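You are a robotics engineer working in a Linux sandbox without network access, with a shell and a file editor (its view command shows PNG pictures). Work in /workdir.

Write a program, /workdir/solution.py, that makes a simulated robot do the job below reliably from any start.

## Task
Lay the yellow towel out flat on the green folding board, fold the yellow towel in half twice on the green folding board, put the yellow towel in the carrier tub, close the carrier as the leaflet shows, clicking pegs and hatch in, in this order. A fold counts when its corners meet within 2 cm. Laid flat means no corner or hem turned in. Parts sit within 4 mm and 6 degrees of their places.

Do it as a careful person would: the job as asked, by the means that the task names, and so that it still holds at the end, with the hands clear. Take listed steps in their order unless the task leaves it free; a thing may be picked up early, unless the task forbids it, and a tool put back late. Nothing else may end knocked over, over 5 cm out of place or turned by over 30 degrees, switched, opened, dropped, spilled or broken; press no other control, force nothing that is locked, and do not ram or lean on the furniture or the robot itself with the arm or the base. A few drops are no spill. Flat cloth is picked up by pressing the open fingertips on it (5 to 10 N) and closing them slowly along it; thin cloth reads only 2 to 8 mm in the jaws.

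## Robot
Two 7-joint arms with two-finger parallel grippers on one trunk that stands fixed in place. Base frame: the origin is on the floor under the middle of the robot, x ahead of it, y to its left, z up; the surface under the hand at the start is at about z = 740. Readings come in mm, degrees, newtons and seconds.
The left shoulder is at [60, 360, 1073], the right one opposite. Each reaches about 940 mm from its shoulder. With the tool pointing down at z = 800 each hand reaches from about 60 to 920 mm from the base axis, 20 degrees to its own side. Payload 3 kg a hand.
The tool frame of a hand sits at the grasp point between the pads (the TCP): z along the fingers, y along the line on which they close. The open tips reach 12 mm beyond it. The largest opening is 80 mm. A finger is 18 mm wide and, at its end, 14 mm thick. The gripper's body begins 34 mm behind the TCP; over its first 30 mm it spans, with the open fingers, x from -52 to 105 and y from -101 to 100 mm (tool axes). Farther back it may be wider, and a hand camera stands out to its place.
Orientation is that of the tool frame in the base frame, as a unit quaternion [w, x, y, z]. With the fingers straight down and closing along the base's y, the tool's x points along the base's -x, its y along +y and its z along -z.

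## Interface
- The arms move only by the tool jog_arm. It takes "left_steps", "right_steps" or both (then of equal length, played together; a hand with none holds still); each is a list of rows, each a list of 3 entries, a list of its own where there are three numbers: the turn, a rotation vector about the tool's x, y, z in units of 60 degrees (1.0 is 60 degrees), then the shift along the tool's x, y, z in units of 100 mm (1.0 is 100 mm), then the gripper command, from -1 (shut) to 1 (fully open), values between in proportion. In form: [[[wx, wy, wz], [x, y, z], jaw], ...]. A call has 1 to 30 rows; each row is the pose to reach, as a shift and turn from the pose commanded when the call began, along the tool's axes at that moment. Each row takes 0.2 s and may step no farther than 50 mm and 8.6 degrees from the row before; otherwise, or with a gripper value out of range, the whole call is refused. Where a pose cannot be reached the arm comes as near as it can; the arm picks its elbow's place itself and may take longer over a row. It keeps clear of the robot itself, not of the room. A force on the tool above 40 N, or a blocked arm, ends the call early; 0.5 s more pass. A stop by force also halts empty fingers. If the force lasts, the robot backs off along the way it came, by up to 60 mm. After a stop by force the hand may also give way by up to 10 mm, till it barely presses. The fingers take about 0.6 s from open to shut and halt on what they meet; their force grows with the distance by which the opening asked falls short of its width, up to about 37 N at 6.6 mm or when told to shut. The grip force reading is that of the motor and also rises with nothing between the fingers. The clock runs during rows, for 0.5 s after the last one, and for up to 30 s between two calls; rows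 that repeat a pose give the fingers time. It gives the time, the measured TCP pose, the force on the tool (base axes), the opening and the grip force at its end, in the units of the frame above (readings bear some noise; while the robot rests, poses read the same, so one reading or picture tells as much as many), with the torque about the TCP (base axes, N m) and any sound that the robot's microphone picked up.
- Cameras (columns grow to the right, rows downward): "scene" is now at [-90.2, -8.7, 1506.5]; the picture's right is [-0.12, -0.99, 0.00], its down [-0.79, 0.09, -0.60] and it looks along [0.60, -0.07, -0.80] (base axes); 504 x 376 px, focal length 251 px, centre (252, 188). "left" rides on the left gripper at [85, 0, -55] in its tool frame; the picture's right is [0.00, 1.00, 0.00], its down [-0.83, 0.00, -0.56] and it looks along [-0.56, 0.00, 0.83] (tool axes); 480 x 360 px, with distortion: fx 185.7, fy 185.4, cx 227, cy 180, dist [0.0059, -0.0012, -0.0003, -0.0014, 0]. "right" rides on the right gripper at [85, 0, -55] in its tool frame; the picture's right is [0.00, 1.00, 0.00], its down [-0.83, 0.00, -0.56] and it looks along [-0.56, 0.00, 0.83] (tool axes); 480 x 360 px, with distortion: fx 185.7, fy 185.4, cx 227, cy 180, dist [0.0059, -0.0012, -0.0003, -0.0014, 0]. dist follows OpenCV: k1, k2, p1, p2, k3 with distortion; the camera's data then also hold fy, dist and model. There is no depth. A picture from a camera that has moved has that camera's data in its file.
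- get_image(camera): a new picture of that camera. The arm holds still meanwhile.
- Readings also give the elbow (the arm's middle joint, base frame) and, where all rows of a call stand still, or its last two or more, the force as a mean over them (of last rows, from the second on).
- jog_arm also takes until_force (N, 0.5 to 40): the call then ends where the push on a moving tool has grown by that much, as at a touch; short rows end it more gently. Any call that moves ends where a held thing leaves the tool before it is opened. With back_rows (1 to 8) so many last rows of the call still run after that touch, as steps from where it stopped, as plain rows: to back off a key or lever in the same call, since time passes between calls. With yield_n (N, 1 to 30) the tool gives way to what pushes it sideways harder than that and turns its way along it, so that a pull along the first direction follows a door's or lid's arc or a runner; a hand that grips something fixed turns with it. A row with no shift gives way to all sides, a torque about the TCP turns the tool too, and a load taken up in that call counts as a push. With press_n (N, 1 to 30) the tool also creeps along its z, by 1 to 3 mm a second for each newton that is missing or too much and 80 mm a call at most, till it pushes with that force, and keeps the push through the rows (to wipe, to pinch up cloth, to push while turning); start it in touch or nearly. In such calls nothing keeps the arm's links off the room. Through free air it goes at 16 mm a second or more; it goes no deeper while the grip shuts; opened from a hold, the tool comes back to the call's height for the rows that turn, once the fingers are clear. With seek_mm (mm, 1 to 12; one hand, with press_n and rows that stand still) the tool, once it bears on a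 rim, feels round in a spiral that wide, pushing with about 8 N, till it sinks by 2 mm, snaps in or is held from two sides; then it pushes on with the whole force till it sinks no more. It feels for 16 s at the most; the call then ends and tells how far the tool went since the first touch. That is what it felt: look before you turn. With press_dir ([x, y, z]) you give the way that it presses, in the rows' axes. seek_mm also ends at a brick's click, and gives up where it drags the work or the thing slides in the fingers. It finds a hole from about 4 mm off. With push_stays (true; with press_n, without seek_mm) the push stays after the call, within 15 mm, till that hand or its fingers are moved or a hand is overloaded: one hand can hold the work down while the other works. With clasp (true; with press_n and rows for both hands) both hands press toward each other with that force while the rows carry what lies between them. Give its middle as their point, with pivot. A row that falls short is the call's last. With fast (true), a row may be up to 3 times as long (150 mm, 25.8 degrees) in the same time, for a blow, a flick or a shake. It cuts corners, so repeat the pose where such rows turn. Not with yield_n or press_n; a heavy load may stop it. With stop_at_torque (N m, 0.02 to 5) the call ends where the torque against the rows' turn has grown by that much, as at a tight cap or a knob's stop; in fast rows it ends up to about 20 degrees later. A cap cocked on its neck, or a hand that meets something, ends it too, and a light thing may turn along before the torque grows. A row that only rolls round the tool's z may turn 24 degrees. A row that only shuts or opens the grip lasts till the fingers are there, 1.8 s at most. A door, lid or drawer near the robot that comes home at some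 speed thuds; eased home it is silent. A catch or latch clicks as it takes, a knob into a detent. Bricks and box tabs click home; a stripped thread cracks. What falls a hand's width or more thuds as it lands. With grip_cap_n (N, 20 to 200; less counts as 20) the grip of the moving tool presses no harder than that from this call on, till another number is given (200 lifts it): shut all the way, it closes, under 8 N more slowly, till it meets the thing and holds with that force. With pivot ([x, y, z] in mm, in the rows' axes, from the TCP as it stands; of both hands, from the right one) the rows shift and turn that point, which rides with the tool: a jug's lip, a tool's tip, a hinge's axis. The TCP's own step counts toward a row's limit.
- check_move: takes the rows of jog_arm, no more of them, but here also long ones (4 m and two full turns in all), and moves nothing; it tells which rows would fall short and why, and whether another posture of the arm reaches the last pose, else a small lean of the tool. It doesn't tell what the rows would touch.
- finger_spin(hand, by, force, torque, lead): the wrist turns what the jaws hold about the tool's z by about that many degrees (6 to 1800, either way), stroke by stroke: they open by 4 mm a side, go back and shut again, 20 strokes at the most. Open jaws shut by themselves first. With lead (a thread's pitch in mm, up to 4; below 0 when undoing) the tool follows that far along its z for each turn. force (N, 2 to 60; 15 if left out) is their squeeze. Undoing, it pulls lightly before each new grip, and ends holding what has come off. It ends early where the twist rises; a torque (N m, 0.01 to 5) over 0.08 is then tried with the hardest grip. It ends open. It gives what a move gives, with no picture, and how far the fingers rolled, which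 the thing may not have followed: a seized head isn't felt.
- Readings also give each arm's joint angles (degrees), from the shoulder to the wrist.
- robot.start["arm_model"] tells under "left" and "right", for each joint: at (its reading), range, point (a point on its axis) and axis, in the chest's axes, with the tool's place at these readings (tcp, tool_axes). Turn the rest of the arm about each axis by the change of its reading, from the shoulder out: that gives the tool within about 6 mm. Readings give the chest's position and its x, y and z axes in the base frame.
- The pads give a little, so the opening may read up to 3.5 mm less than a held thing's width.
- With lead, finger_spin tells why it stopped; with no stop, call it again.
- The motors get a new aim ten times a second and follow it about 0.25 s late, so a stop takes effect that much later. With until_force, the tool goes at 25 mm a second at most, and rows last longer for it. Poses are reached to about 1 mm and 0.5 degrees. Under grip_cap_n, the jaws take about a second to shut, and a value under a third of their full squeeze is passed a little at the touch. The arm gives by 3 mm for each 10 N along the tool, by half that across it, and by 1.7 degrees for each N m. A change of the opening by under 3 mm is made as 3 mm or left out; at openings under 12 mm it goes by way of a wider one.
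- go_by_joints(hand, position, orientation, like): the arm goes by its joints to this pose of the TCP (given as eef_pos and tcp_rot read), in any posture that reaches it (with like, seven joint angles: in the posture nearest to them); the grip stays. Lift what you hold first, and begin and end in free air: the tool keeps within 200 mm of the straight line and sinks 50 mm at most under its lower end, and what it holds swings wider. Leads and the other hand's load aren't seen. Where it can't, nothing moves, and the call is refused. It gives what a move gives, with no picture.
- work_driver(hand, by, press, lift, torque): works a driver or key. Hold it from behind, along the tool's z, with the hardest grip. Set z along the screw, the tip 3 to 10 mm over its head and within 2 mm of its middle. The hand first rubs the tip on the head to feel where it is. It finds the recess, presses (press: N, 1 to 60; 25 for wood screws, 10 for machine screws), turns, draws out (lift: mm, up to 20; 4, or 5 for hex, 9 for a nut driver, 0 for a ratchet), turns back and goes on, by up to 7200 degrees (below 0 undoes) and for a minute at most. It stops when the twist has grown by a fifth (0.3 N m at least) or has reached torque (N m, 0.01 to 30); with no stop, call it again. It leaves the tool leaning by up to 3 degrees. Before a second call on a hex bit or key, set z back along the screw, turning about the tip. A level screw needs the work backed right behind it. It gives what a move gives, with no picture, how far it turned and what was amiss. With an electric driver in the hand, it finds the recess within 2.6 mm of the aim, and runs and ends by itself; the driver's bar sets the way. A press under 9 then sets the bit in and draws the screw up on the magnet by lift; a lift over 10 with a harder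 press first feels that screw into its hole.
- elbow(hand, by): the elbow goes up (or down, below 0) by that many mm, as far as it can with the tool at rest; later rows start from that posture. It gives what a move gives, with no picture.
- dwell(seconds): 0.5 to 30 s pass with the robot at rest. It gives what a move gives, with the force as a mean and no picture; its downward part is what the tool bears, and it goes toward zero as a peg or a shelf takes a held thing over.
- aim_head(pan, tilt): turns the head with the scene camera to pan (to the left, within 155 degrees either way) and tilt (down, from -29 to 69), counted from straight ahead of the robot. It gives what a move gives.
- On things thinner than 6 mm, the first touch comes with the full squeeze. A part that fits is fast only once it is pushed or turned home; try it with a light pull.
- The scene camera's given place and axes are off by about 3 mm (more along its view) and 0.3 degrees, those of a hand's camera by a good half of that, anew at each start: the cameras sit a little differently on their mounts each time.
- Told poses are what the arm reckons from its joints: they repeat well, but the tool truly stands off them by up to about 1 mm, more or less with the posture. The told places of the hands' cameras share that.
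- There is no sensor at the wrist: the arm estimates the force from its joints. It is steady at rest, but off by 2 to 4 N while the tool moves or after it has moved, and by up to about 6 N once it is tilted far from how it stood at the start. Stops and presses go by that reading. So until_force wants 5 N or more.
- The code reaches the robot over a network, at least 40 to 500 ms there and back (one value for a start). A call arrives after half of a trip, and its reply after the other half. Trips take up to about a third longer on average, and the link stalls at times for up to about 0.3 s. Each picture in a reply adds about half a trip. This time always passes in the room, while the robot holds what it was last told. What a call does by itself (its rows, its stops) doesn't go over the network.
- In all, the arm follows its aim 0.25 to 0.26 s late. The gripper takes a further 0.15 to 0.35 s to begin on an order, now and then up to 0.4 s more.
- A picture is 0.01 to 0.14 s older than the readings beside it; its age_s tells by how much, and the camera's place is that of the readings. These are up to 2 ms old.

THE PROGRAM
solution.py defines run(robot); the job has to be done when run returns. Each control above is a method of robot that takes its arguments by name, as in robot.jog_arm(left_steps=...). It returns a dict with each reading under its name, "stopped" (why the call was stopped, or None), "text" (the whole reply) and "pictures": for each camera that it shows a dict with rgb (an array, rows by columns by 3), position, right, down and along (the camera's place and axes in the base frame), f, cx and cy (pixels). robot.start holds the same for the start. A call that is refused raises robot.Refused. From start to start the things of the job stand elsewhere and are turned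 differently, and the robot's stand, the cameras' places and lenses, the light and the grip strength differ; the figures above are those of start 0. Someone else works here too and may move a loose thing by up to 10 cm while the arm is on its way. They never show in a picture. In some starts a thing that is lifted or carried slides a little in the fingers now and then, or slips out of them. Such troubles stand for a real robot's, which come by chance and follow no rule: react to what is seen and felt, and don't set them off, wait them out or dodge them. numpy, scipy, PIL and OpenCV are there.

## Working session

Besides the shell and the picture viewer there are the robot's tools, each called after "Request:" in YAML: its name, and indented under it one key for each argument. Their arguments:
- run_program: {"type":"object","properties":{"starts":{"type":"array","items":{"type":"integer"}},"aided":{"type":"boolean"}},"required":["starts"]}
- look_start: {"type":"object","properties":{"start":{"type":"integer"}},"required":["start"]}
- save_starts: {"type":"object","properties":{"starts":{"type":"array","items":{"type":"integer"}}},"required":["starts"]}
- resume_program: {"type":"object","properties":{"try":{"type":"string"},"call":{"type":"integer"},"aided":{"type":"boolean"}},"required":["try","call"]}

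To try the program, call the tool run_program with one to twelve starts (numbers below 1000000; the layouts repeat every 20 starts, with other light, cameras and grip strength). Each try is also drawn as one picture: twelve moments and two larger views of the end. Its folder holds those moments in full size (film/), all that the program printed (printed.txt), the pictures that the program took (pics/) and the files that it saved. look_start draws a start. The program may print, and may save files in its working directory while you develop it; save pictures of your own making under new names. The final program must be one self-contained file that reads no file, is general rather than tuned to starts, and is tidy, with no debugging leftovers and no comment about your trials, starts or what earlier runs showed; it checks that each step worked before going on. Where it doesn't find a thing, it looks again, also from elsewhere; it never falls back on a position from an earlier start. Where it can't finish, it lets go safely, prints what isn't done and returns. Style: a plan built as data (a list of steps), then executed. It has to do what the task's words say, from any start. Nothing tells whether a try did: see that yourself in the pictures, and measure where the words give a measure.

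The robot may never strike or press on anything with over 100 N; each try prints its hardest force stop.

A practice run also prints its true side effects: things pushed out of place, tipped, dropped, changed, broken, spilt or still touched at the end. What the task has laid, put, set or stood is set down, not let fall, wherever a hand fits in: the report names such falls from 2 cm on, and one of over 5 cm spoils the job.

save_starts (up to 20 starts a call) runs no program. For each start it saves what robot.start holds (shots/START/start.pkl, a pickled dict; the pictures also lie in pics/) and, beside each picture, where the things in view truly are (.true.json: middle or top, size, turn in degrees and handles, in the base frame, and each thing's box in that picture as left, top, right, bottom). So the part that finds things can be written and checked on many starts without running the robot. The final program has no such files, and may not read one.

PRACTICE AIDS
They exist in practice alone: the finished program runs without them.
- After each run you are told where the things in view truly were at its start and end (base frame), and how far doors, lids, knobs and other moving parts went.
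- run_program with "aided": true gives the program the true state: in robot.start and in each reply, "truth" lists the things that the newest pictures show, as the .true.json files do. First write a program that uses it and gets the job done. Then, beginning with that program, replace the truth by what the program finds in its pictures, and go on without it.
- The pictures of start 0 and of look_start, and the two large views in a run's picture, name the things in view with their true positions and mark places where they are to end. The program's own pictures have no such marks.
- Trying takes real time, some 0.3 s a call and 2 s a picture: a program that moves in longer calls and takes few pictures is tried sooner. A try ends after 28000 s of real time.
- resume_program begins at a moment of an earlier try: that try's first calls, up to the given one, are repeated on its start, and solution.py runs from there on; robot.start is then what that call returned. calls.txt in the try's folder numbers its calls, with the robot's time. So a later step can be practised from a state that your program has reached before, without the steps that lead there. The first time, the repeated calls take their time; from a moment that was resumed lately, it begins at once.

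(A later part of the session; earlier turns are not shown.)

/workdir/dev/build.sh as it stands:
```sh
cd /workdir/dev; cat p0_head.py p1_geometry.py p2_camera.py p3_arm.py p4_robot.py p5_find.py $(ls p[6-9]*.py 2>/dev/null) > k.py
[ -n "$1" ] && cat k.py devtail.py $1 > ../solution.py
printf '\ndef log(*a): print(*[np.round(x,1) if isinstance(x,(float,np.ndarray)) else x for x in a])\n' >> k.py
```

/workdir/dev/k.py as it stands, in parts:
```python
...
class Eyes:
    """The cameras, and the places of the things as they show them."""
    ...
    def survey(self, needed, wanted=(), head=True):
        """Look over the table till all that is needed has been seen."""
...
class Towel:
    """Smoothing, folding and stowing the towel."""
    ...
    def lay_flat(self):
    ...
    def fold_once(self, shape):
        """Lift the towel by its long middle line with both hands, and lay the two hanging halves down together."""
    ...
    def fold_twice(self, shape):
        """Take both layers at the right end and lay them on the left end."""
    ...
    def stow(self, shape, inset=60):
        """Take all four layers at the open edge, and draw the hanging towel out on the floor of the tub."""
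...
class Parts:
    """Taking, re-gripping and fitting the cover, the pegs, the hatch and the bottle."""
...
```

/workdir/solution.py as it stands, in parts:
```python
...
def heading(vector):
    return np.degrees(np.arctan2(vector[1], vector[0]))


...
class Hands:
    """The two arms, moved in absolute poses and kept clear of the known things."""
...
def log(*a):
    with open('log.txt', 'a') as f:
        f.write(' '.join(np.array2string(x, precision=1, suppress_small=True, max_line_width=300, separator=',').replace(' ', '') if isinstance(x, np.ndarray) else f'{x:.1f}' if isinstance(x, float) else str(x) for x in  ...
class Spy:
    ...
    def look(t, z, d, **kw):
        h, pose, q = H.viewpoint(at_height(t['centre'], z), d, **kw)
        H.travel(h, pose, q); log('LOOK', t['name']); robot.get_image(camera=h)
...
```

```bash
cd /workdir/dev; cat p6_towel.py; cat d1.py; cat ds.py; cat vt.py; cat tl.sh last.sh
```

```text
# ---------------------------------------------------------------- the towel

LONG, WIDE, LAYER = 355.0, 255.0, 3.7


class Outline:
    """The towel from above. Sides: near, right, far, left; corner i begins side i, counter-clockwise."""

    def __init__(self, picture, base, half, z):
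        """base is the frame of the dark thing on which the towel lies, half its half sizes."""
        steps = np.arange(-300.0, 300.0)
        local = lattice(steps, steps, [z - base[2, 3]]).reshape(len(steps), len(steps), 3)
        grid = carry(base, local)
        yellow = picture.sample(picture.colour('yellow'), grid)
        red = np.nan_to_num(picture.sample(picture.rgb[..., 0], grid))
        core = cv2.morphologyEx((yellow > 0.7).astype(np.uint8), cv2.MORPH_OPEN, np.ones((5, 5)))
        if core.sum() < 4000:
            raise Trouble('the towel is not to be seen')
        red /= np.median(red[core > 0])
        cloth = (core > 0) | (red > 0.62) & (np.abs(local[..., :2]) < np.subtract(half, 5)).all(-1)
        cloth = cv2.morphologyEx(cloth.astype(np.uint8), cv2.MORPH_OPEN, np.ones((5, 5)))
        _, labels = cv2.connectedComponents(cv2.morphologyEx(cloth, cv2.MORPH_CLOSE, np.ones((21, 9))))
        mask = (labels == np.bincount(labels[core > 0]).argmax()).astype(np.uint8)
        rim = tuple(max(cv2.findContours(mask, cv2.RETR_EXTERNAL, cv2.CHAIN_APPROX_NONE)[0], key=len)[:, 0, ::-1].T)
        self.area, self.rim = mask.sum(), grid[rim]
        self.hidden = (cv2.dilate(np.isnan(yellow).astype(np.uint8), np.ones((7, 7)))[rim] > 0).mean()
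        shade = cv2.morphologyEx(cv2.blur(red, (5, 5)), cv2.MORPH_BLACKHAT, np.ones((1, 31)))
        shade = np.clip(shade - 0.08, 1e-6, None) * cv2.erode(mask, np.ones((15, 15)))
        self.ridge = np.tensordot(shade, grid, 2) / max(shade.sum(), 1e-9)
        yaw = heading(base[:, 0])
        yaw += wrap(cv2.minAreaRect(self.rim[:, :2].astype(np.float32))[2] - yaw, 90)
        lines = [self.fit_side(toward(yaw + 180 + 90 * side)) for side in range(4)]
        self.normals = np.array([normal for normal, _ in lines])
        self.corners = np.array([[*np.linalg.solve(self.normals[[i - 1, i], :2], [lines[i - 1][1], lines[i][1]]), z]
                                 for i in range(4)])
        self.centre = self.corners.mean(0)
        self.lengths = np.linalg.norm(np.roll(self.corners, -1, 0) - self.corners, axis=1)
        self.lacks = np.array([np.linalg.norm(self.rim - corner, axis=1).min() for corner in self.corners])
        self.ahead = unit(self.normals[2] - self.normals[0])
        self.left = np.cross(Z, self.ahead)

    def fit_side(self, normal):
        """The straight line that most of one side keeps to, as its normal and its distance from the origin."""
        best = (0,)
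        for slant in np.arange(-12, 12.1, 0.5):
            tried = turn(Z, slant) @ normal
            depths = self.rim @ tried
            levels = depths.max() - np.arange(0, 20, 0.5)
            votes = np.exp(-((depths - levels[:, None]) / 3.5) ** 2).sum(1)
            best = max(best, (votes.max(), slant, levels[votes.argmax()]))
        return turn(Z, best[1]) @ normal, best[2]

    def along(self, side, share):
        return self.corners[side] * (1 - share) + self.corners[(side + 1) % 4] * share

    def flap(self, corner):
        """Where a corner that is turned in lies: its proper place mirrored in the crease."""
        point = self.corners[corner]
        inside = (point - self.rim) @ self.normals[[corner - 1, corner]].T
        crease = self.rim[(inside.min(1) > 7) & (np.linalg.norm(self.rim - point, axis=1) < 2 * self.lacks[corner])]
        if len(crease) < 10:
            return None
        normal = np.append(np.linalg.eigh(np.cov(crease[:, :2].T))[1][:, 0], 0)
        return point + 2 * normal * ((crease.mean(0) - point) @ normal)


def arc(start, end, height, count):
    return [start + (end - start) * (1 - np.cos(angle)) / 2 + height * np.sin(angle) * Z
            for angle in np.linspace(0, np.pi, count + 1)[1:]]


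def lay(start, way, drop, count):
    """Points along which hanging cloth is drawn out as it is lowered."""
    return [start + way * (share + np.sin(share * np.pi / 2)) / 2 - drop * share * Z
            for share in np.linspace(0, 1, count + 1)[1:]]


class Towel:
    """Smoothing, folding and stowing the towel."""

    def __init__(self, hands, eyes):
        self.hands, self.eyes, self.things = hands, eyes, hands.things
        self.place = None

    def look(self, layers, base='board'):
        """The outline from straight above, with nothing of it behind the fingers."""
        z = (BOARD_TOP if base == 'board' else TABLE + 4) + LAYER * layers
        if self.place is None:
            self.place = self.things[base][:3, 3]
        for attempt in range(3):
            distance = {1: 310, 2: 270, 4: 210}[layers] + 40 * attempt
            target = at_height(self.place + {1: 50, 2: 0, 4: 0}[layers] * X, z)
            hand, pose, angles = self.hands.viewpoint(target, distance, without=[base], yaws=(-10, 0, 10))
            self.hands.travel(hand, pose, angles, OPEN)
            picture = self.eyes.take(hand)
            self.eyes.find(picture, base)
            shape = Outline(picture, self.things[base], SHAPES[base][0][1][:2], z)
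            self.place = shape.centre
            log('SHAPE', shape.corners[:, :2], 'len', shape.lengths, 'lack', shape.lacks, 'hid', shape.hidden * 100, 'area', shape.area / 1000)
            self.eyes.robot.towel()
            if shape.hidden < 0.03:
                return shape
        raise Trouble('the towel cannot be seen whole')

    def postures(self, hands, points, closing, opening, **options):
        """Choose the hand and how it faces for work along some points, with the jaws closing that way."""
        leans = (0, -12, 12)
        turns = [tool(heading(closing) + side, lean) for lean in leans for side in (-90, 90)]
        courses = [[frame(point, rotation) for point in [points[0] + 45 * Z, *points]] for rotation in turns]
        hand, number, angles = self.hands.choose(hands, courses, opening, np.repeat(np.abs(leans), 2) / 8)
        self.hands.travel(hand, courses[number][0], angles, opening, **options)
        return hand, turns[number]

    def press(self, poses, force):
        """Put the open fingertips on the cloth."""
        if self.hands.through({hand: [shifted(pose, 4 * Z)] for hand, pose in poses.items()}, step=14):
            raise Trouble('something is in the way above the towel')
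        self.hands.follow({hand: [(self.hands.pose(hand), self.hands.grip[hand])] * 6 for hand in poses}, press_n=force)

    def gather(self, paths, force):
        """Shut the jaws along the cloth; a stop on the way only means that the cloth gave."""
        for _ in range(5):
            if not self.hands.follow(paths, press_n=force):
                return
            widest = max(self.hands.opening(hand) for hand in paths)
            for hand, path in paths.items():
                path = [row for row in path if row[1] < widest - 1] or path[-3:]
                paths[hand] = [(shifted(pose, (self.hands.pose(hand) - path[0][0])[2, 3] * Z), opening)
                               for pose, opening in path]

    def pinch(self, poses, force):
        self.press(poses, force)
        openings = [*np.arange(self.hands.grip[next(iter(poses))] - 3.5, 0, -3.5), 0, 0, 0, 0]
        self.gather({hand: [(self.hands.pose(hand), opening) for opening in openings] for hand in poses}, force)

    def check_hold(self, hands, least):
        if any(self.hands.opening(hand) < least for hand in hands):
            raise Trouble('the towel is not in the jaws')

    def sweep(self, ways):
        """Carry cloth through points, one row for each."""
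        stopped = self.hands.follow({hand: [(frame(point, rotation), 0) for point in points]
                                     for hand, (points, rotation) in ways.items()})
        if stopped:
            raise Trouble(f'with the towel, the hand was {stopped}')

    def let_go(self, hands, openings, away=0.0):
        self.hands.jaws(hands, *openings)
        self.hands.through({hand: [shifted(self.hands.pose(hand), away + rise * Z) for rise in (30, 70)]
                            for hand in hands}, step=15)

    def pull(self, shape, side, share, distance):
        """Drag one side outward under the open fingertips."""
        out = shape.normals[side]
        start = at_height(shape.along(side, share) - 14 * out, BOARD_TOP + LAYER + TIP)
        log('PULL', side, share, distance)
        hand, rotation = self.postures(HANDS, [start, start + distance * out], np.cross(Z, out), OPEN)
        self.press({hand: frame(start, rotation)}, 6)
        self.hands.through({hand: [shifted(self.hands.pose(hand), distance * out)]}, step=6, press_n=6)
        self.hands.move(hand, shifted(self.hands.pose(hand), 50 * Z), step=15)

    def turn_out(self, shape, corner):
        """Pinch a corner that is turned in and lay it in its place."""
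        tip = shape.flap(corner)
        out = unit(shape.corners[corner] - tip)
        start = at_height(tip + 10 * out, BOARD_TOP + 2 * LAYER + TIP)
        way = shape.corners[corner] - tip - 20 * out
        log('FLAP', corner, tip)
        hand, rotation = self.postures(HANDS, [start, start + way + 10 * Z], out, 30)
        self.pinch({hand: frame(start, rotation)}, 6)
        start = self.hands.pose(hand)[:3, 3]
        if self.hands.opening(hand) > 1.2:
            rises = ((0, 25), (0.5, 55), (1, 10))
            self.hands.through({hand: [frame(start + share * way + rise * Z, rotation) for share, rise in rises]}, step=15)
        self.let_go([hand], [40] * 4, 10 * out)

    def lay_flat(self):
        for _ in range(9):
            shape = self.look(1)
            board = self.things['board']
            short = np.array([LONG, WIDE, LONG, WIDE]) - shape.lengths
            flaps = [corner for corner in range(4) if shape.lacks[corner] > 14 and shape.flap(corner) is not None]
            local = carry(np.linalg.inv(board), shape.corners)[:, :2]
            over = np.array([-local[:, 0].min() - 150, -local[:, 1].min() - 205,
                             local[:, 0].max() - 150, local[:, 1].max() - 205])
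            if short.max() > 9:
                end = short.argmax()
                side = max(((end + 1) % 4, (end - 1) % 4), key=lambda side: (shape.ridge - shape.centre) @ shape.normals[side])
                uneven = np.clip((short[end] - short[end - 2]) / short[end], 0, 1)
                self.pull(shape, side, 0.5 + uneven * (0.25 if side == (end - 1) % 4 else -0.25), short[end] + 6)
            elif flaps:
                self.turn_out(shape, flaps[0])
            elif over.max() > -3:
                side = (over.argmax() + 2) % 4
                self.pull(shape, side, 0.5, (over.max() - over[side]) / 2)
            else:
                return shape
        raise Trouble('the towel does not come to lie flat')

    def end_poses(self, edge, inward, rotation, layers, wide, most):
        """The closing of a grasp over an edge: the inner finger pins the stack, the outer one shoves from the board."""
        thick, side = layers * LAYER + 0.2, np.sign(rotation[:, 1] @ inward)
        inner = at_height(edge + (wide - 9) * inward, BOARD_TOP + thick)
        rows = []
        for opening in [*np.arange(wide, 0, -3.5), 0, 0, 0]:
            gap = max(opening, 16 + 2 * layers)
            rolled = turn(np.cross(inward, Z), min(most, np.degrees(np.arcsin(thick / (gap + 14))))) @ rotation
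            rows.append((frame(inner - rolled @ [0, side * gap / 2, TIP], rolled), opening))
        return rows

    def take_edge(self, hands, edge, inward, layers, wide, most, ends):
        """Grasp all layers at an edge; ends gives, for a way of facing, the poses that the hand has to reach next."""
        leans = (0, -8, 8)
        turns = [tool(heading(inward) + side, lean) for lean in leans for side in (-90, 90)]
        options = [self.end_poses(edge, inward, rotation, layers, wide, most) for rotation in turns]
        courses = [[shifted(rows[0][0], 50 * Z), *(shifted(rows[at][0], 4 * Z) for at in (0, -1)), *ends(rotation)]
                   for rows, rotation in zip(options, turns)]
        hand, number, angles = self.hands.choose(hands, courses, 40, np.repeat(np.abs(leans), 2) / 5)
        rows = options[number]
        self.hands.travel(hand, courses[number][0], angles, wide)
        self.press({hand: rows[0][0]}, 7)
        sunk = (self.hands.pose(hand) - rows[0][0])[2, 3] * Z
        self.gather({hand: [(shifted(pose, sunk), opening) for pose, opening in rows[1:]]}, 7)
        self.check_hold([hand], 2.7 * layers)
        return hand, turns[number]

    def fold_once(self, shape):
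        """Lift the towel by its long middle line with both hands, and lay the two hanging halves down together."""
        board, ahead, left = self.things['board'], shape.ahead, shape.left
        points = {LEFT: shape.along(3, 0.5) - 28 * left, RIGHT: shape.along(1, 0.5) + 28 * left}
        points = {hand: at_height(point, BOARD_TOP + LAYER + TIP) for hand, point in points.items()}
        for shift in range(0, 41, 5):
            move = at_height(carry(board, [50, shift, 0]) - shape.centre, 0)
            rows = self.end_poses(shape.along(1, 0.5) + move - 72 * ahead, left, tool(heading(ahead)), 2, 60, 13)
            if clearance(posed(hand_balls(40), [pose for pose, _ in rows]), self.hands.obstacles(['board'])[1:]).min() > 14:
                break
        log('SHIFT', shift)
        turns = {hand: self.postures([hand], [point, point + move + 6 * Z], ahead, 44, alone=False)[1]
                 for hand, point in points.items()}
        self.pinch({hand: frame(point, turns[hand]) for hand, point in points.items()}, 7)
        self.check_hold(HANDS, 3)
        ways = {}
        for hand, point in points.items():
            start, top = self.hands.pose(hand)[:3, 3], at_height(point + move - 145 * ahead, BOARD_TOP + TIP + 135)
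            touched = top + 35 * ahead - 22 * Z
            ways[hand] = ([*np.linspace(start, start + 135 * Z, 8)[1:], *np.linspace(start + 135 * Z, top, 7)[1:],
                           *np.linspace(top, touched, 5)[1:], *lay(touched, 110 * ahead, 103, 14)], turns[hand])
        self.sweep(ways)
        self.check_hold(HANDS, 3)
        self.let_go(HANDS, (12, 24, 36, 36, 36))
        self.place = carry(board, [-14, shift, 0])

    def fold_twice(self, shape):
        """Take both layers at the right end and lay them on the left end."""
        inward = unit(shape.along(3, 0.5) - shape.along(1, 0.5))
        edge = shape.corners[1] + 55 * unit(shape.corners[2] - shape.corners[1])
        goal = at_height(shape.corners[0] + 55 * unit(shape.corners[3] - shape.corners[0]) - 50 * inward, BOARD_TOP + 36)
        hand, rotation = self.take_edge(HANDS, edge, inward, 2, 60, 13, lambda rotation: [frame(goal, rotation)])
        start = self.hands.pose(hand)[:3, 3]
        points = arc(start, goal, 115, 24)
        self.hands.move(hand, frame(points[1], rotation), step=10)
        self.sweep({hand: (points[2:], rotation)})
        self.check_hold([hand], 5)
        self.let_go([hand], (20, 35, 45, 45, 45))
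        self.place = shape.centre + LONG / 4 * inward

    def stow(self, shape, inset=60):
        """Take all four layers at the open edge, and draw the hanging towel out on the floor of the tub."""
        tub, inward = self.things['tub'], -shape.normals[0]
        along = unit(shape.corners[1] - shape.corners[0])
        edge = shape.corners[0] + inset * along
        quarter = turn(Z, heading(tub[:, 0]) + 90 - heading(inward))
        top = carry(tub, [inset - shape.lengths[0] / 2, 55, 106])
        hand, rotation = self.take_edge(HANDS, edge, inward, 4, 62, 20, lambda rotation: [
            frame(top + 80 * Z, quarter @ rotation), frame(carry(tub, [0, 0, 60]), quarter @ rotation)])
        start = self.hands.pose(hand)[:3, 3]
        self.hands.move(hand, *(frame(start + way * inward + rise * Z, rotation)
                                for way, rise in ((10, 30), (50, 90), (70, 150))), step=15)
        self.check_hold([hand], 10)
        self.hands.move(hand, frame(at_height(top, start[2] + 150), quarter @ rotation), step=25)
        self.hands.move(hand, frame(top, quarter @ rotation), step=15)
        self.sweep({hand: (lay(top, -78 * tub[:3, 1], 62, 10), quarter @ rotation)})
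        self.check_hold([hand], 10)
        self.let_go([hand], (25, 35, 45, 50, 50), -15 * tub[:3, 1])
        self.place = tub[:3, 3]
def run(robot):
    robot = Spy(robot)
    H = Hands(robot)
    for h in HANDS: H.park(h)
    robot.get_image(camera='scene')
    T = {n: robot.true(n) for n in ('carrier tub', 'carrier cover', 'green folding board', 'leaflet', 'cover peg', 'feeding hatch', 'drinking bottle', 'yellow towel')}
    for k, n in (('tub', 'carrier tub'), ('cover', 'carrier cover'), ('board', 'green folding board')):
        t = T[n][0]; H.things[k] = level(*t['centre'][:2], TABLE, t['yaw'] + 90)
    T['leaflet'] = T['leaflet'] or [dict(name='leaflet', centre=[T['carrier tub'][0]['centre'][0] + 355, T['green folding board'][0]['centre'][1], 0], yaw=-90)]
    t = T['leaflet'][0]
    H.things['leaflet'] = level(*t['centre'][:2], TABLE, t['yaw'] + 90) @ frame([-96, 0, 0], turn(Y, 27))
    for h in HANDS:
        R = tool(0, 20 - CAMERA_LEAN)
        H.travel(h, frame(np.array([480, 230 * SIDE[h], 1120]) - R @ CAMERA_AT, R), alone=False)
        robot.get_image(camera=h)
    def look(t, z, d, **kw):
        h, pose, q = H.viewpoint(at_height(t['centre'], z), d, **kw)
        H.travel(h, pose, q); log('LOOK', t['name']); robot.get_image(camera=h)
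    look(T['leaflet'][0], 850, 330, slant=50, without=['leaflet'])
    look(T['yellow towel'][0], 760, 290, hands=[LEFT])
    look(T['carrier tub'][0], 802, 220, hands=[LEFT], without=['tub'], yaw=90)
    for t in T['cover peg']: look(t, 750, 170, slant=17)
    look(T['drinking bottle'][0], 757, 190, slant=17)
    look(T['feeding hatch'][0], 776, 170, slant=17)
    look(T['carrier cover'][0], 810, 220, hands=[RIGHT], without=['cover'])
    look(T['carrier cover'][0], 810, 220, hands=[RIGHT], without=['cover'], yaw=180)
import glob, pickle, cv2, numpy as np
KINDS='scene survL survR leaflet towel tub peg1 peg2 bottle hatch cover1 cover2'.split()
def shot(f):
    d=pickle.load(open(f,'rb')); d['pic']['rgb']=cv2.imdecode(d['pic']['rgb'],1); return d
def dataset():
    for r in sorted(glob.glob('/workdir/runs/01[23]_start*')):
        yield int(r.split('start')[1]), dict(zip(KINDS,[shot(f) for f in sorted(glob.glob(r+'/shot*.pkl'))]))
def truth(D,name):
    out=[]
    for d in D.values():
        for x in d['truth'] or []:
            if x['name']==name and 'centre' in x and all(np.hypot(*np.subtract(x['centre'],y['centre'])[:2])>5 for y in out): out.append(x)
    return out
def hand_pose(d):
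    import k
    h=d['cam']; r=d['reading']; w,x,y,z=r[h+'_tcp_rot']
    return k.frame(r[h+'_eef_pos'],k.Rotation.from_quat([x,y,z,w]).as_matrix()), r[h+'_opening']
import json, cv2, numpy as np
def load(path):
    d=json.load(open(path[:-4]+'.json'))
    d={k:(np.array(v,float) if isinstance(v,list) else v) for k,v in d.items()}
    d['rgb']=cv2.imread(path)[...,::-1].copy()
    return d
def KD(p):
    return np.array([[p['f'],0,p['cx']],[0,p.get('fy',p['f']),p['cy']],[0,0,1.]]), np.array(p.get('dist',np.zeros(5)),float)
def proj(p,X):
    X=np.asarray(X,float); d=X-p['position']
    z=d@p['along']; x=d@p['right']/z; y=d@p['down']/z
    K,(k1,k2,p1,p2,k3)=KD(p); r2=x*x+y*y; g=1+r2*(k1+r2*(k2+r2*k3))
    xd=x*g+2*p1*x*y+p2*(r2+2*x*x); yd=y*g+p1*(r2+2*y*y)+2*p2*x*y
    return np.stack([K[0,0]*xd+K[0,2],K[1,1]*yd+K[1,2]],-1)
def ray(p,uv):
    K,D=KD(p); n=cv2.undistortPoints(np.asarray(uv,float).reshape(-1,1,2),K,D).reshape(-1,2)
    return (n[:,:1]*p['right']+n[:,1:]*p['down']+p['along']).reshape(np.shape(uv)[:-1]+(3,))
def onz(p,uv,z):
    r=ray(p,uv); return p['position']+r*((z-p['position'][2])/r[...,2:])
def plane(p,o,a,b,ra,rb,res):
    """picture of the plane o + u a + v b; columns u in ra, rows v in rb"""
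    u=np.arange(ra[0],ra[1],res); v=np.arange(rb[0],rb[1],res)
    X=np.array(o,float)+u[None,:,None]*np.array(a,float)+v[:,None,None]*np.array(b,float)
    m=proj(p,X).astype(np.float32)
    return cv2.remap(p['rgb'],m[...,0],m[...,1],cv2.INTER_CUBIC)
def top(p,c,z,w,h,res,grid=10):
    im=plane(p,[c[0],c[1],z],[0,-1,0],[-1,0,0],(-w,w),(-h,h),res).copy()
    return gridded(im,w,h,res,grid)
def gridded(im,w,h,res,grid):
    if grid:
        ov=im.copy()
        for k in range(-int(w//grid),int(w//grid)+1):
            x=int(round((k*grid+w)/res)); cv2.line(ov,(x,0),(x,9999),(255,0,0) if k==0 else (255,255,0) if k%5==0 else (0,255,255),1)
        for k in range(-int(h//grid),int(h//grid)+1):
            y=int(round((k*grid+h)/res)); cv2.line(ov,(0,y),(9999,y),(255,0,0) if k==0 else (255,255,0) if k%5==0 else (0,255,255),1)
        im=cv2.addWeighted(im,0.7,ov,0.3,0)
    return im
def save(name,ims,cols=None):
    if not isinstance(ims,list): ims=[ims]
    cols=cols or len(ims)
    H=max(i.shape[0] for i in ims); W=max(i.shape[1] for i in ims); rows=(len(ims)+cols-1)//cols
    M=np.zeros((rows*H,cols*W,3),np.uint8)
    for k,i in enumerate(ims):
        if i.ndim==2: i=np.dstack([i]*3)
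        M[k//cols*H:k//cols*H+i.shape[0],k%cols*W:k%cols*W+i.shape[1]]=i
    cv2.imwrite('/workdir/v/'+name+'.png',M[...,::-1])
def tri(obs):
    A=np.zeros((3,3));b=np.zeros(3)
    for p,uv in obs:
        r=ray(p,np.array(uv,float)); r/=np.linalg.norm(r); M=np.eye(3)-np.outer(r,r); A+=M; b+=M@p['position']
    return np.linalg.solve(A,b)
#!/bin/bash
for d in /workdir/runs/$1_*; do echo; echo == $d; grep -h -e TOWEL -e '| stopped' -e GAP $d/log.txt | tail -n +${2:-2} | sed 's/\.0,/,/g; s/\.0]/]/g; s/{.*//; s/, /,/g; s/; the comm.*//; s/TOWEL //'; grep -h ' g [123][0-9]\.' $d/log.txt | grep -o ' op [0-9.]*' | tr -d '\nop'; done
#!/bin/bash
# montage of the newest run's pictures + its towel log
d=$(ls -d /workdir/runs/* | tail -1); n=$(basename $d | cut -c1-3); /workdir/dev/tl.sh $n 1; echo
F=($(ls $d/pics/*.png | grep -v /000_)); N=${1:-6}; FLIP=1 python3 /workdir/dev/mont.py /workdir/v/a.png ${2:-3} ${3:-0.8} ${F[@]: -$N}
```

```bash
cd /workdir/dev; cat > d2.py <<'EOF'
def run(robot):
    robot = Spy(robot)
    H = Hands(robot); E = Eyes(robot, H); T = Towel(H, E); P = Parts(H, E)
    try:
        E.survey(['board', 'tub', 'cover'], ['leaflet', 'peg-block', 'bottle-block', 'hatch', 'bottle', 'peg near', 'peg far'])
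        for n, p in H.things.items(): log('THING', n, p[:3, 3], heading(p[:, 0]))
        s = T.lay_flat()
        log('== FOLD1'); T.fold_once(s)
        s = T.look(2)
        log('== FOLD2'); T.fold_twice(s)
        E.look('tub')
        s = T.look(4)
        log('== STOW'); T.stow(s)
        s = T.look(4, 'tub')
    except Exception:
        log(traceback.format_exc())
EOF
sh build.sh d2.py; python3 -c "import ast;ast.parse(open('/workdir/solution.py').read())"
```

```text
(no output)
```

Request:
run_program:
  starts: [0,1,2,3]
  aided: true

```text
start 0: the program ran to its end; ended at 312 s after 148 calls; force stops 0; side effects: none; picture: runs/014_start0/film.png
truly, at the start (base frame, mm): yellow towel middle [444.0, 5.0, 764.0], its own corners [[580.0, -128.0, 759.0], [565.0, 176.0, 759.0], [404.0, 37.0, 764.0], [322.0, -129.0, 759.0]], 77% lying open; green folding board top [422.0, -27.0, 756.0], turned 90.0 degrees; carrier tub top [448.0, 328.0, 744.0], turned -90.0 degrees; carrier cover middle [465.0, -421.0, 795.0], turned 179.0 degrees; drinking bottle middle [643.0, 28.0, 757.0], turned 43.0 degrees; cover peg middle [653.0, 325.0, 750.0], turned 34.0 degrees; cover peg middle [649.0, 112.0, 750.0], turned 96.0 degrees; feeding hatch middle [657.0, -285.0, 776.0], turned 102.0 degrees; peg block middle [635.0, 213.0, 751.0], turned -90.0 degrees; carrier tub middle [448.0, 328.0, 771.0], turned -90.0 degrees; bottle block middle [650.0, -253.0, 757.0], turned -78.0 degrees; leaflet middle [813.0, 35.0, 873.0], turned -90.0 degrees; green folding board middle [422.0, -27.0, 748.0], turned -90.0 degrees
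truly, at the end (base frame, mm): yellow towel middle [443.0, -9.0, 760.0], its own corners [[575.0, -175.0, 759.0], [567.0, 175.0, 759.0], [416.0, 33.0, 764.0], [316.0, -184.0, 759.0]], 91% lying open; green folding board top [422.0, -27.0, 756.0], turned 90.0 degrees; carrier tub top [448.0, 328.0, 744.0], turned -90.0 degrees; carrier cover middle [465.0, -421.0, 795.0], turned 179.0 degrees; drinking bottle middle [643.0, 28.0, 757.0], turned 43.0 degrees; cover peg middle [653.0, 325.0, 750.0], turned 34.0 degrees; cover peg middle [649.0, 112.0, 750.0], turned 96.0 degrees; feeding hatch middle [657.0, -285.0, 776.0], turned 102.0 degrees; green folding board middle [422.0, -27.0, 748.0], turned -90.0 degrees; peg block middle [635.0, 213.0, 751.0], turned -90.0 degrees; carrier tub middle [448.0, 328.0, 771.0], turned -90.0 degrees; bottle block middle [650.0, -253.0, 757.0], turned -78.0 degrees; leaflet middle [813.0, 35.0, 873.0], turned -90.0 degrees

start 1: the program ran to its end; ended at 252 s after 139 calls; force stops 0; side effects: none; picture: runs/014_start1/film.png
truly, at the start (base frame, mm): yellow towel middle [541.0, -67.0, 764.0], its own corners [[672.0, -204.0, 759.0], [666.0, 101.0, 759.0], [501.0, -34.0, 764.0], [415.0, -198.0, 759.0]], 77% lying open; green folding board top [533.0, -50.0, 756.0], turned 90.0 degrees; carrier tub top [548.0, 278.0, 744.0], turned -90.0 degrees; carrier cover middle [488.0, -441.0, 795.0], turned -1.0 degrees; drinking bottle middle [801.0, -411.0, 757.0], turned 103.0 degrees; cover peg middle [838.0, 141.0, 750.0], turned 162.0 degrees; cover peg middle [725.0, -134.0, 750.0], turned 121.0 degrees; feeding hatch middle [745.0, -279.0, 776.0], turned 97.0 degrees; carrier tub middle [548.0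, 278.0, 771.0], turned -90.0 degrees; peg block middle [735.0, 163.0, 751.0], turned -90.0 degrees; green folding board middle [533.0, -50.0, 748.0], turned -90.0 degrees; bottle block middle [741.0, -246.0, 757.0], turned -83.0 degrees
truly, at the end (base frame, mm): yellow towel middle [539.0, 292.0, 763.0], its own corners [[481.0, 219.0, 757.0], [494.0, 214.0, 747.0], [491.0, 215.0, 752.0], [458.0, 242.0, 758.0]], 22% lying open; green folding board top [533.0, -50.0, 756.0], turned 90.0 degrees; carrier tub top [548.0, 278.0, 744.0], turned -90.0 degrees; carrier cover middle [488.0, -441.0, 795.0], turned -1.0 degrees; drinking bottle middle [801.0, -411.0, 757.0], turned 103.0 degrees; cover peg middle [838.0, 141.0, 750.0], turned 162.0 degrees; cover peg middle [725.0, -134.0, 750.0], turned 121.0 degrees; feeding hatch middle [745.0, -279.0, 776.0], turned 97.0 degrees; carrier tub middle [548.0, 278.0, 771.0], turned -90.0 degrees; peg block middle [735.0, 163.0, 751.0], turned -90.0 degrees; green folding board middle [533.0, -50.0, 748.0], turned -90.0 degrees

start 2: the program ran to its end; ended at 238 s after 139 calls; force stops 0; side effects: none; picture: runs/014_start2/film.png
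truly, at the start (base frame, mm): yellow towel middle [579.0, 70.0, 764.0], its own corners [[714.0, -64.0, 759.0], [702.0, 240.0, 759.0], [539.0, 103.0, 764.0], [456.0, -63.0, 759.0]], 78% lying open; green folding board top [588.0, 98.0, 756.0], turned 90.0 degrees; carrier tub top [598.0, 428.0, 744.0], turned -90.0 degrees; carrier cover middle [598.0, -237.0, 795.0], turned -90.0 degrees; drinking bottle middle [780.0, 149.0, 757.0], turned 172.0 degrees; cover peg middle [837.0, 356.0, 750.0], turned -93.0 degrees; cover peg middle [813.0, 236.0, 750.0], turned -111.0 degrees; feeding hatch middle [791.0, -150.0, 776.0], turned 93.0 degrees; carrier tub middle [598.0, 428.0, 771.0], turned -90.0 degrees; green folding board middle [588.0, 98.0, 748.0], turned -90.0 degrees; bottle block middle [790.0, -117.0, 757.0], turned -87.0 degrees; peg block middle [785.0, 313.0, 751.0], turned -90.0 degrees
truly, at the end (base frame, mm): yellow towel middle [562.0, 44.0, 759.0], its own corners [[694.0, -132.0, 754.0], [692.0, 222.0, 759.0], [433.0, 212.0, 762.0], [441.0, -130.0, 743.0]], 99% lying open; green folding board top [588.0, 98.0, 756.0], turned 90.0 degrees; carrier tub top [598.0, 428.0, 744.0], turned -90.0 degrees; carrier cover middle [598.0, -237.0, 795.0], turned -90.0 degrees; drinking bottle middle [780.0, 149.0, 757.0], turned 172.0 degrees; cover peg middle [813.0, 236.0, 750.0], turned -111.0 degrees; green folding board middle [588.0, 98.0, 748.0], turned -90.0 degrees; bottle block middle [790.0, -117.0, 757.0], turned -87.0 degrees; carrier tub middle [598.0, 428.0, 771.0], turned -90.0 degrees

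start 3: the program ran to its end; ended at 88 s after 43 calls; force stops 0; side effects: none; picture: runs/014_start3/film.png
truly, at the start (base frame, mm): yellow towel middle [494.0, -95.0, 764.0], its own corners [[630.0, -228.0, 758.0], [615.0, 76.0, 759.0], [454.0, -63.0, 764.0], [372.0, -229.0, 759.0]], 77% lying open; green folding board top [470.0, -97.0, 756.0], turned 89.0 degrees; carrier tub top [498.0, 228.0, 744.0], turned -90.0 degrees; carrier cover middle [474.0, -508.0, 795.0], turned -167.0 degrees; drinking bottle middle [687.0, -255.0, 790.0], turned -97.0 degrees; cover peg middle [694.0, 270.0, 750.0], turned 6.0 degrees; cover peg middle [772.0, 200.0, 750.0], turned 0.0 degrees; feeding hatch middle [679.0, -325.0, 776.0], turned 83.0 degrees; bottle block middle [683.0, -293.0, 757.0], turned -97.0 degrees; green folding board middle [470.0, -97.0, 748.0], turned -91.0 degrees; carrier tub middle [498.0, 228.0, 771.0], turned -90.0 degrees; peg block middle [685.0, 113.0, 751.0], turned -90.0 degrees; leaflet middle [847.0, -102.0, 873.0], turned -87.0 degrees
truly, at the end (base frame, mm): yellow towel middle [487.0, -109.0, 760.0], its own corners [[621.0, -276.0, 759.0], [615.0, 71.0, 759.0], [451.0, -64.0, 764.0], [362.0, -284.0, 759.0]], 91% lying open; green folding board top [470.0, -97.0, 756.0], turned 89.0 degrees; carrier tub top [498.0, 228.0, 744.0], turned -90.0 degrees; carrier cover middle [474.0, -508.0, 795.0], turned -167.0 degrees; drinking bottle middle [687.0, -255.0, 790.0], turned -97.0 degrees; cover peg middle [694.0, 270.0, 750.0], turned 6.0 degrees; cover peg middle [772.0, 200.0, 750.0], turned 0.0 degrees; feeding hatch middle [679.0, -325.0, 776.0], turned 83.0 degrees; green folding board middle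 [470.0, -97.0, 748.0], turned -91.0 degrees; leaflet middle [847.0, -102.0, 873.0], turned -87.0 degrees; bottle block middle [683.0, -293.0, 757.0], turned -97.0 degrees; peg block middle [685.0, 113.0, 751.0], turned -90.0 degrees; carrier tub middle [498.0, 228.0, 771.0], turned -90.0 degrees
```

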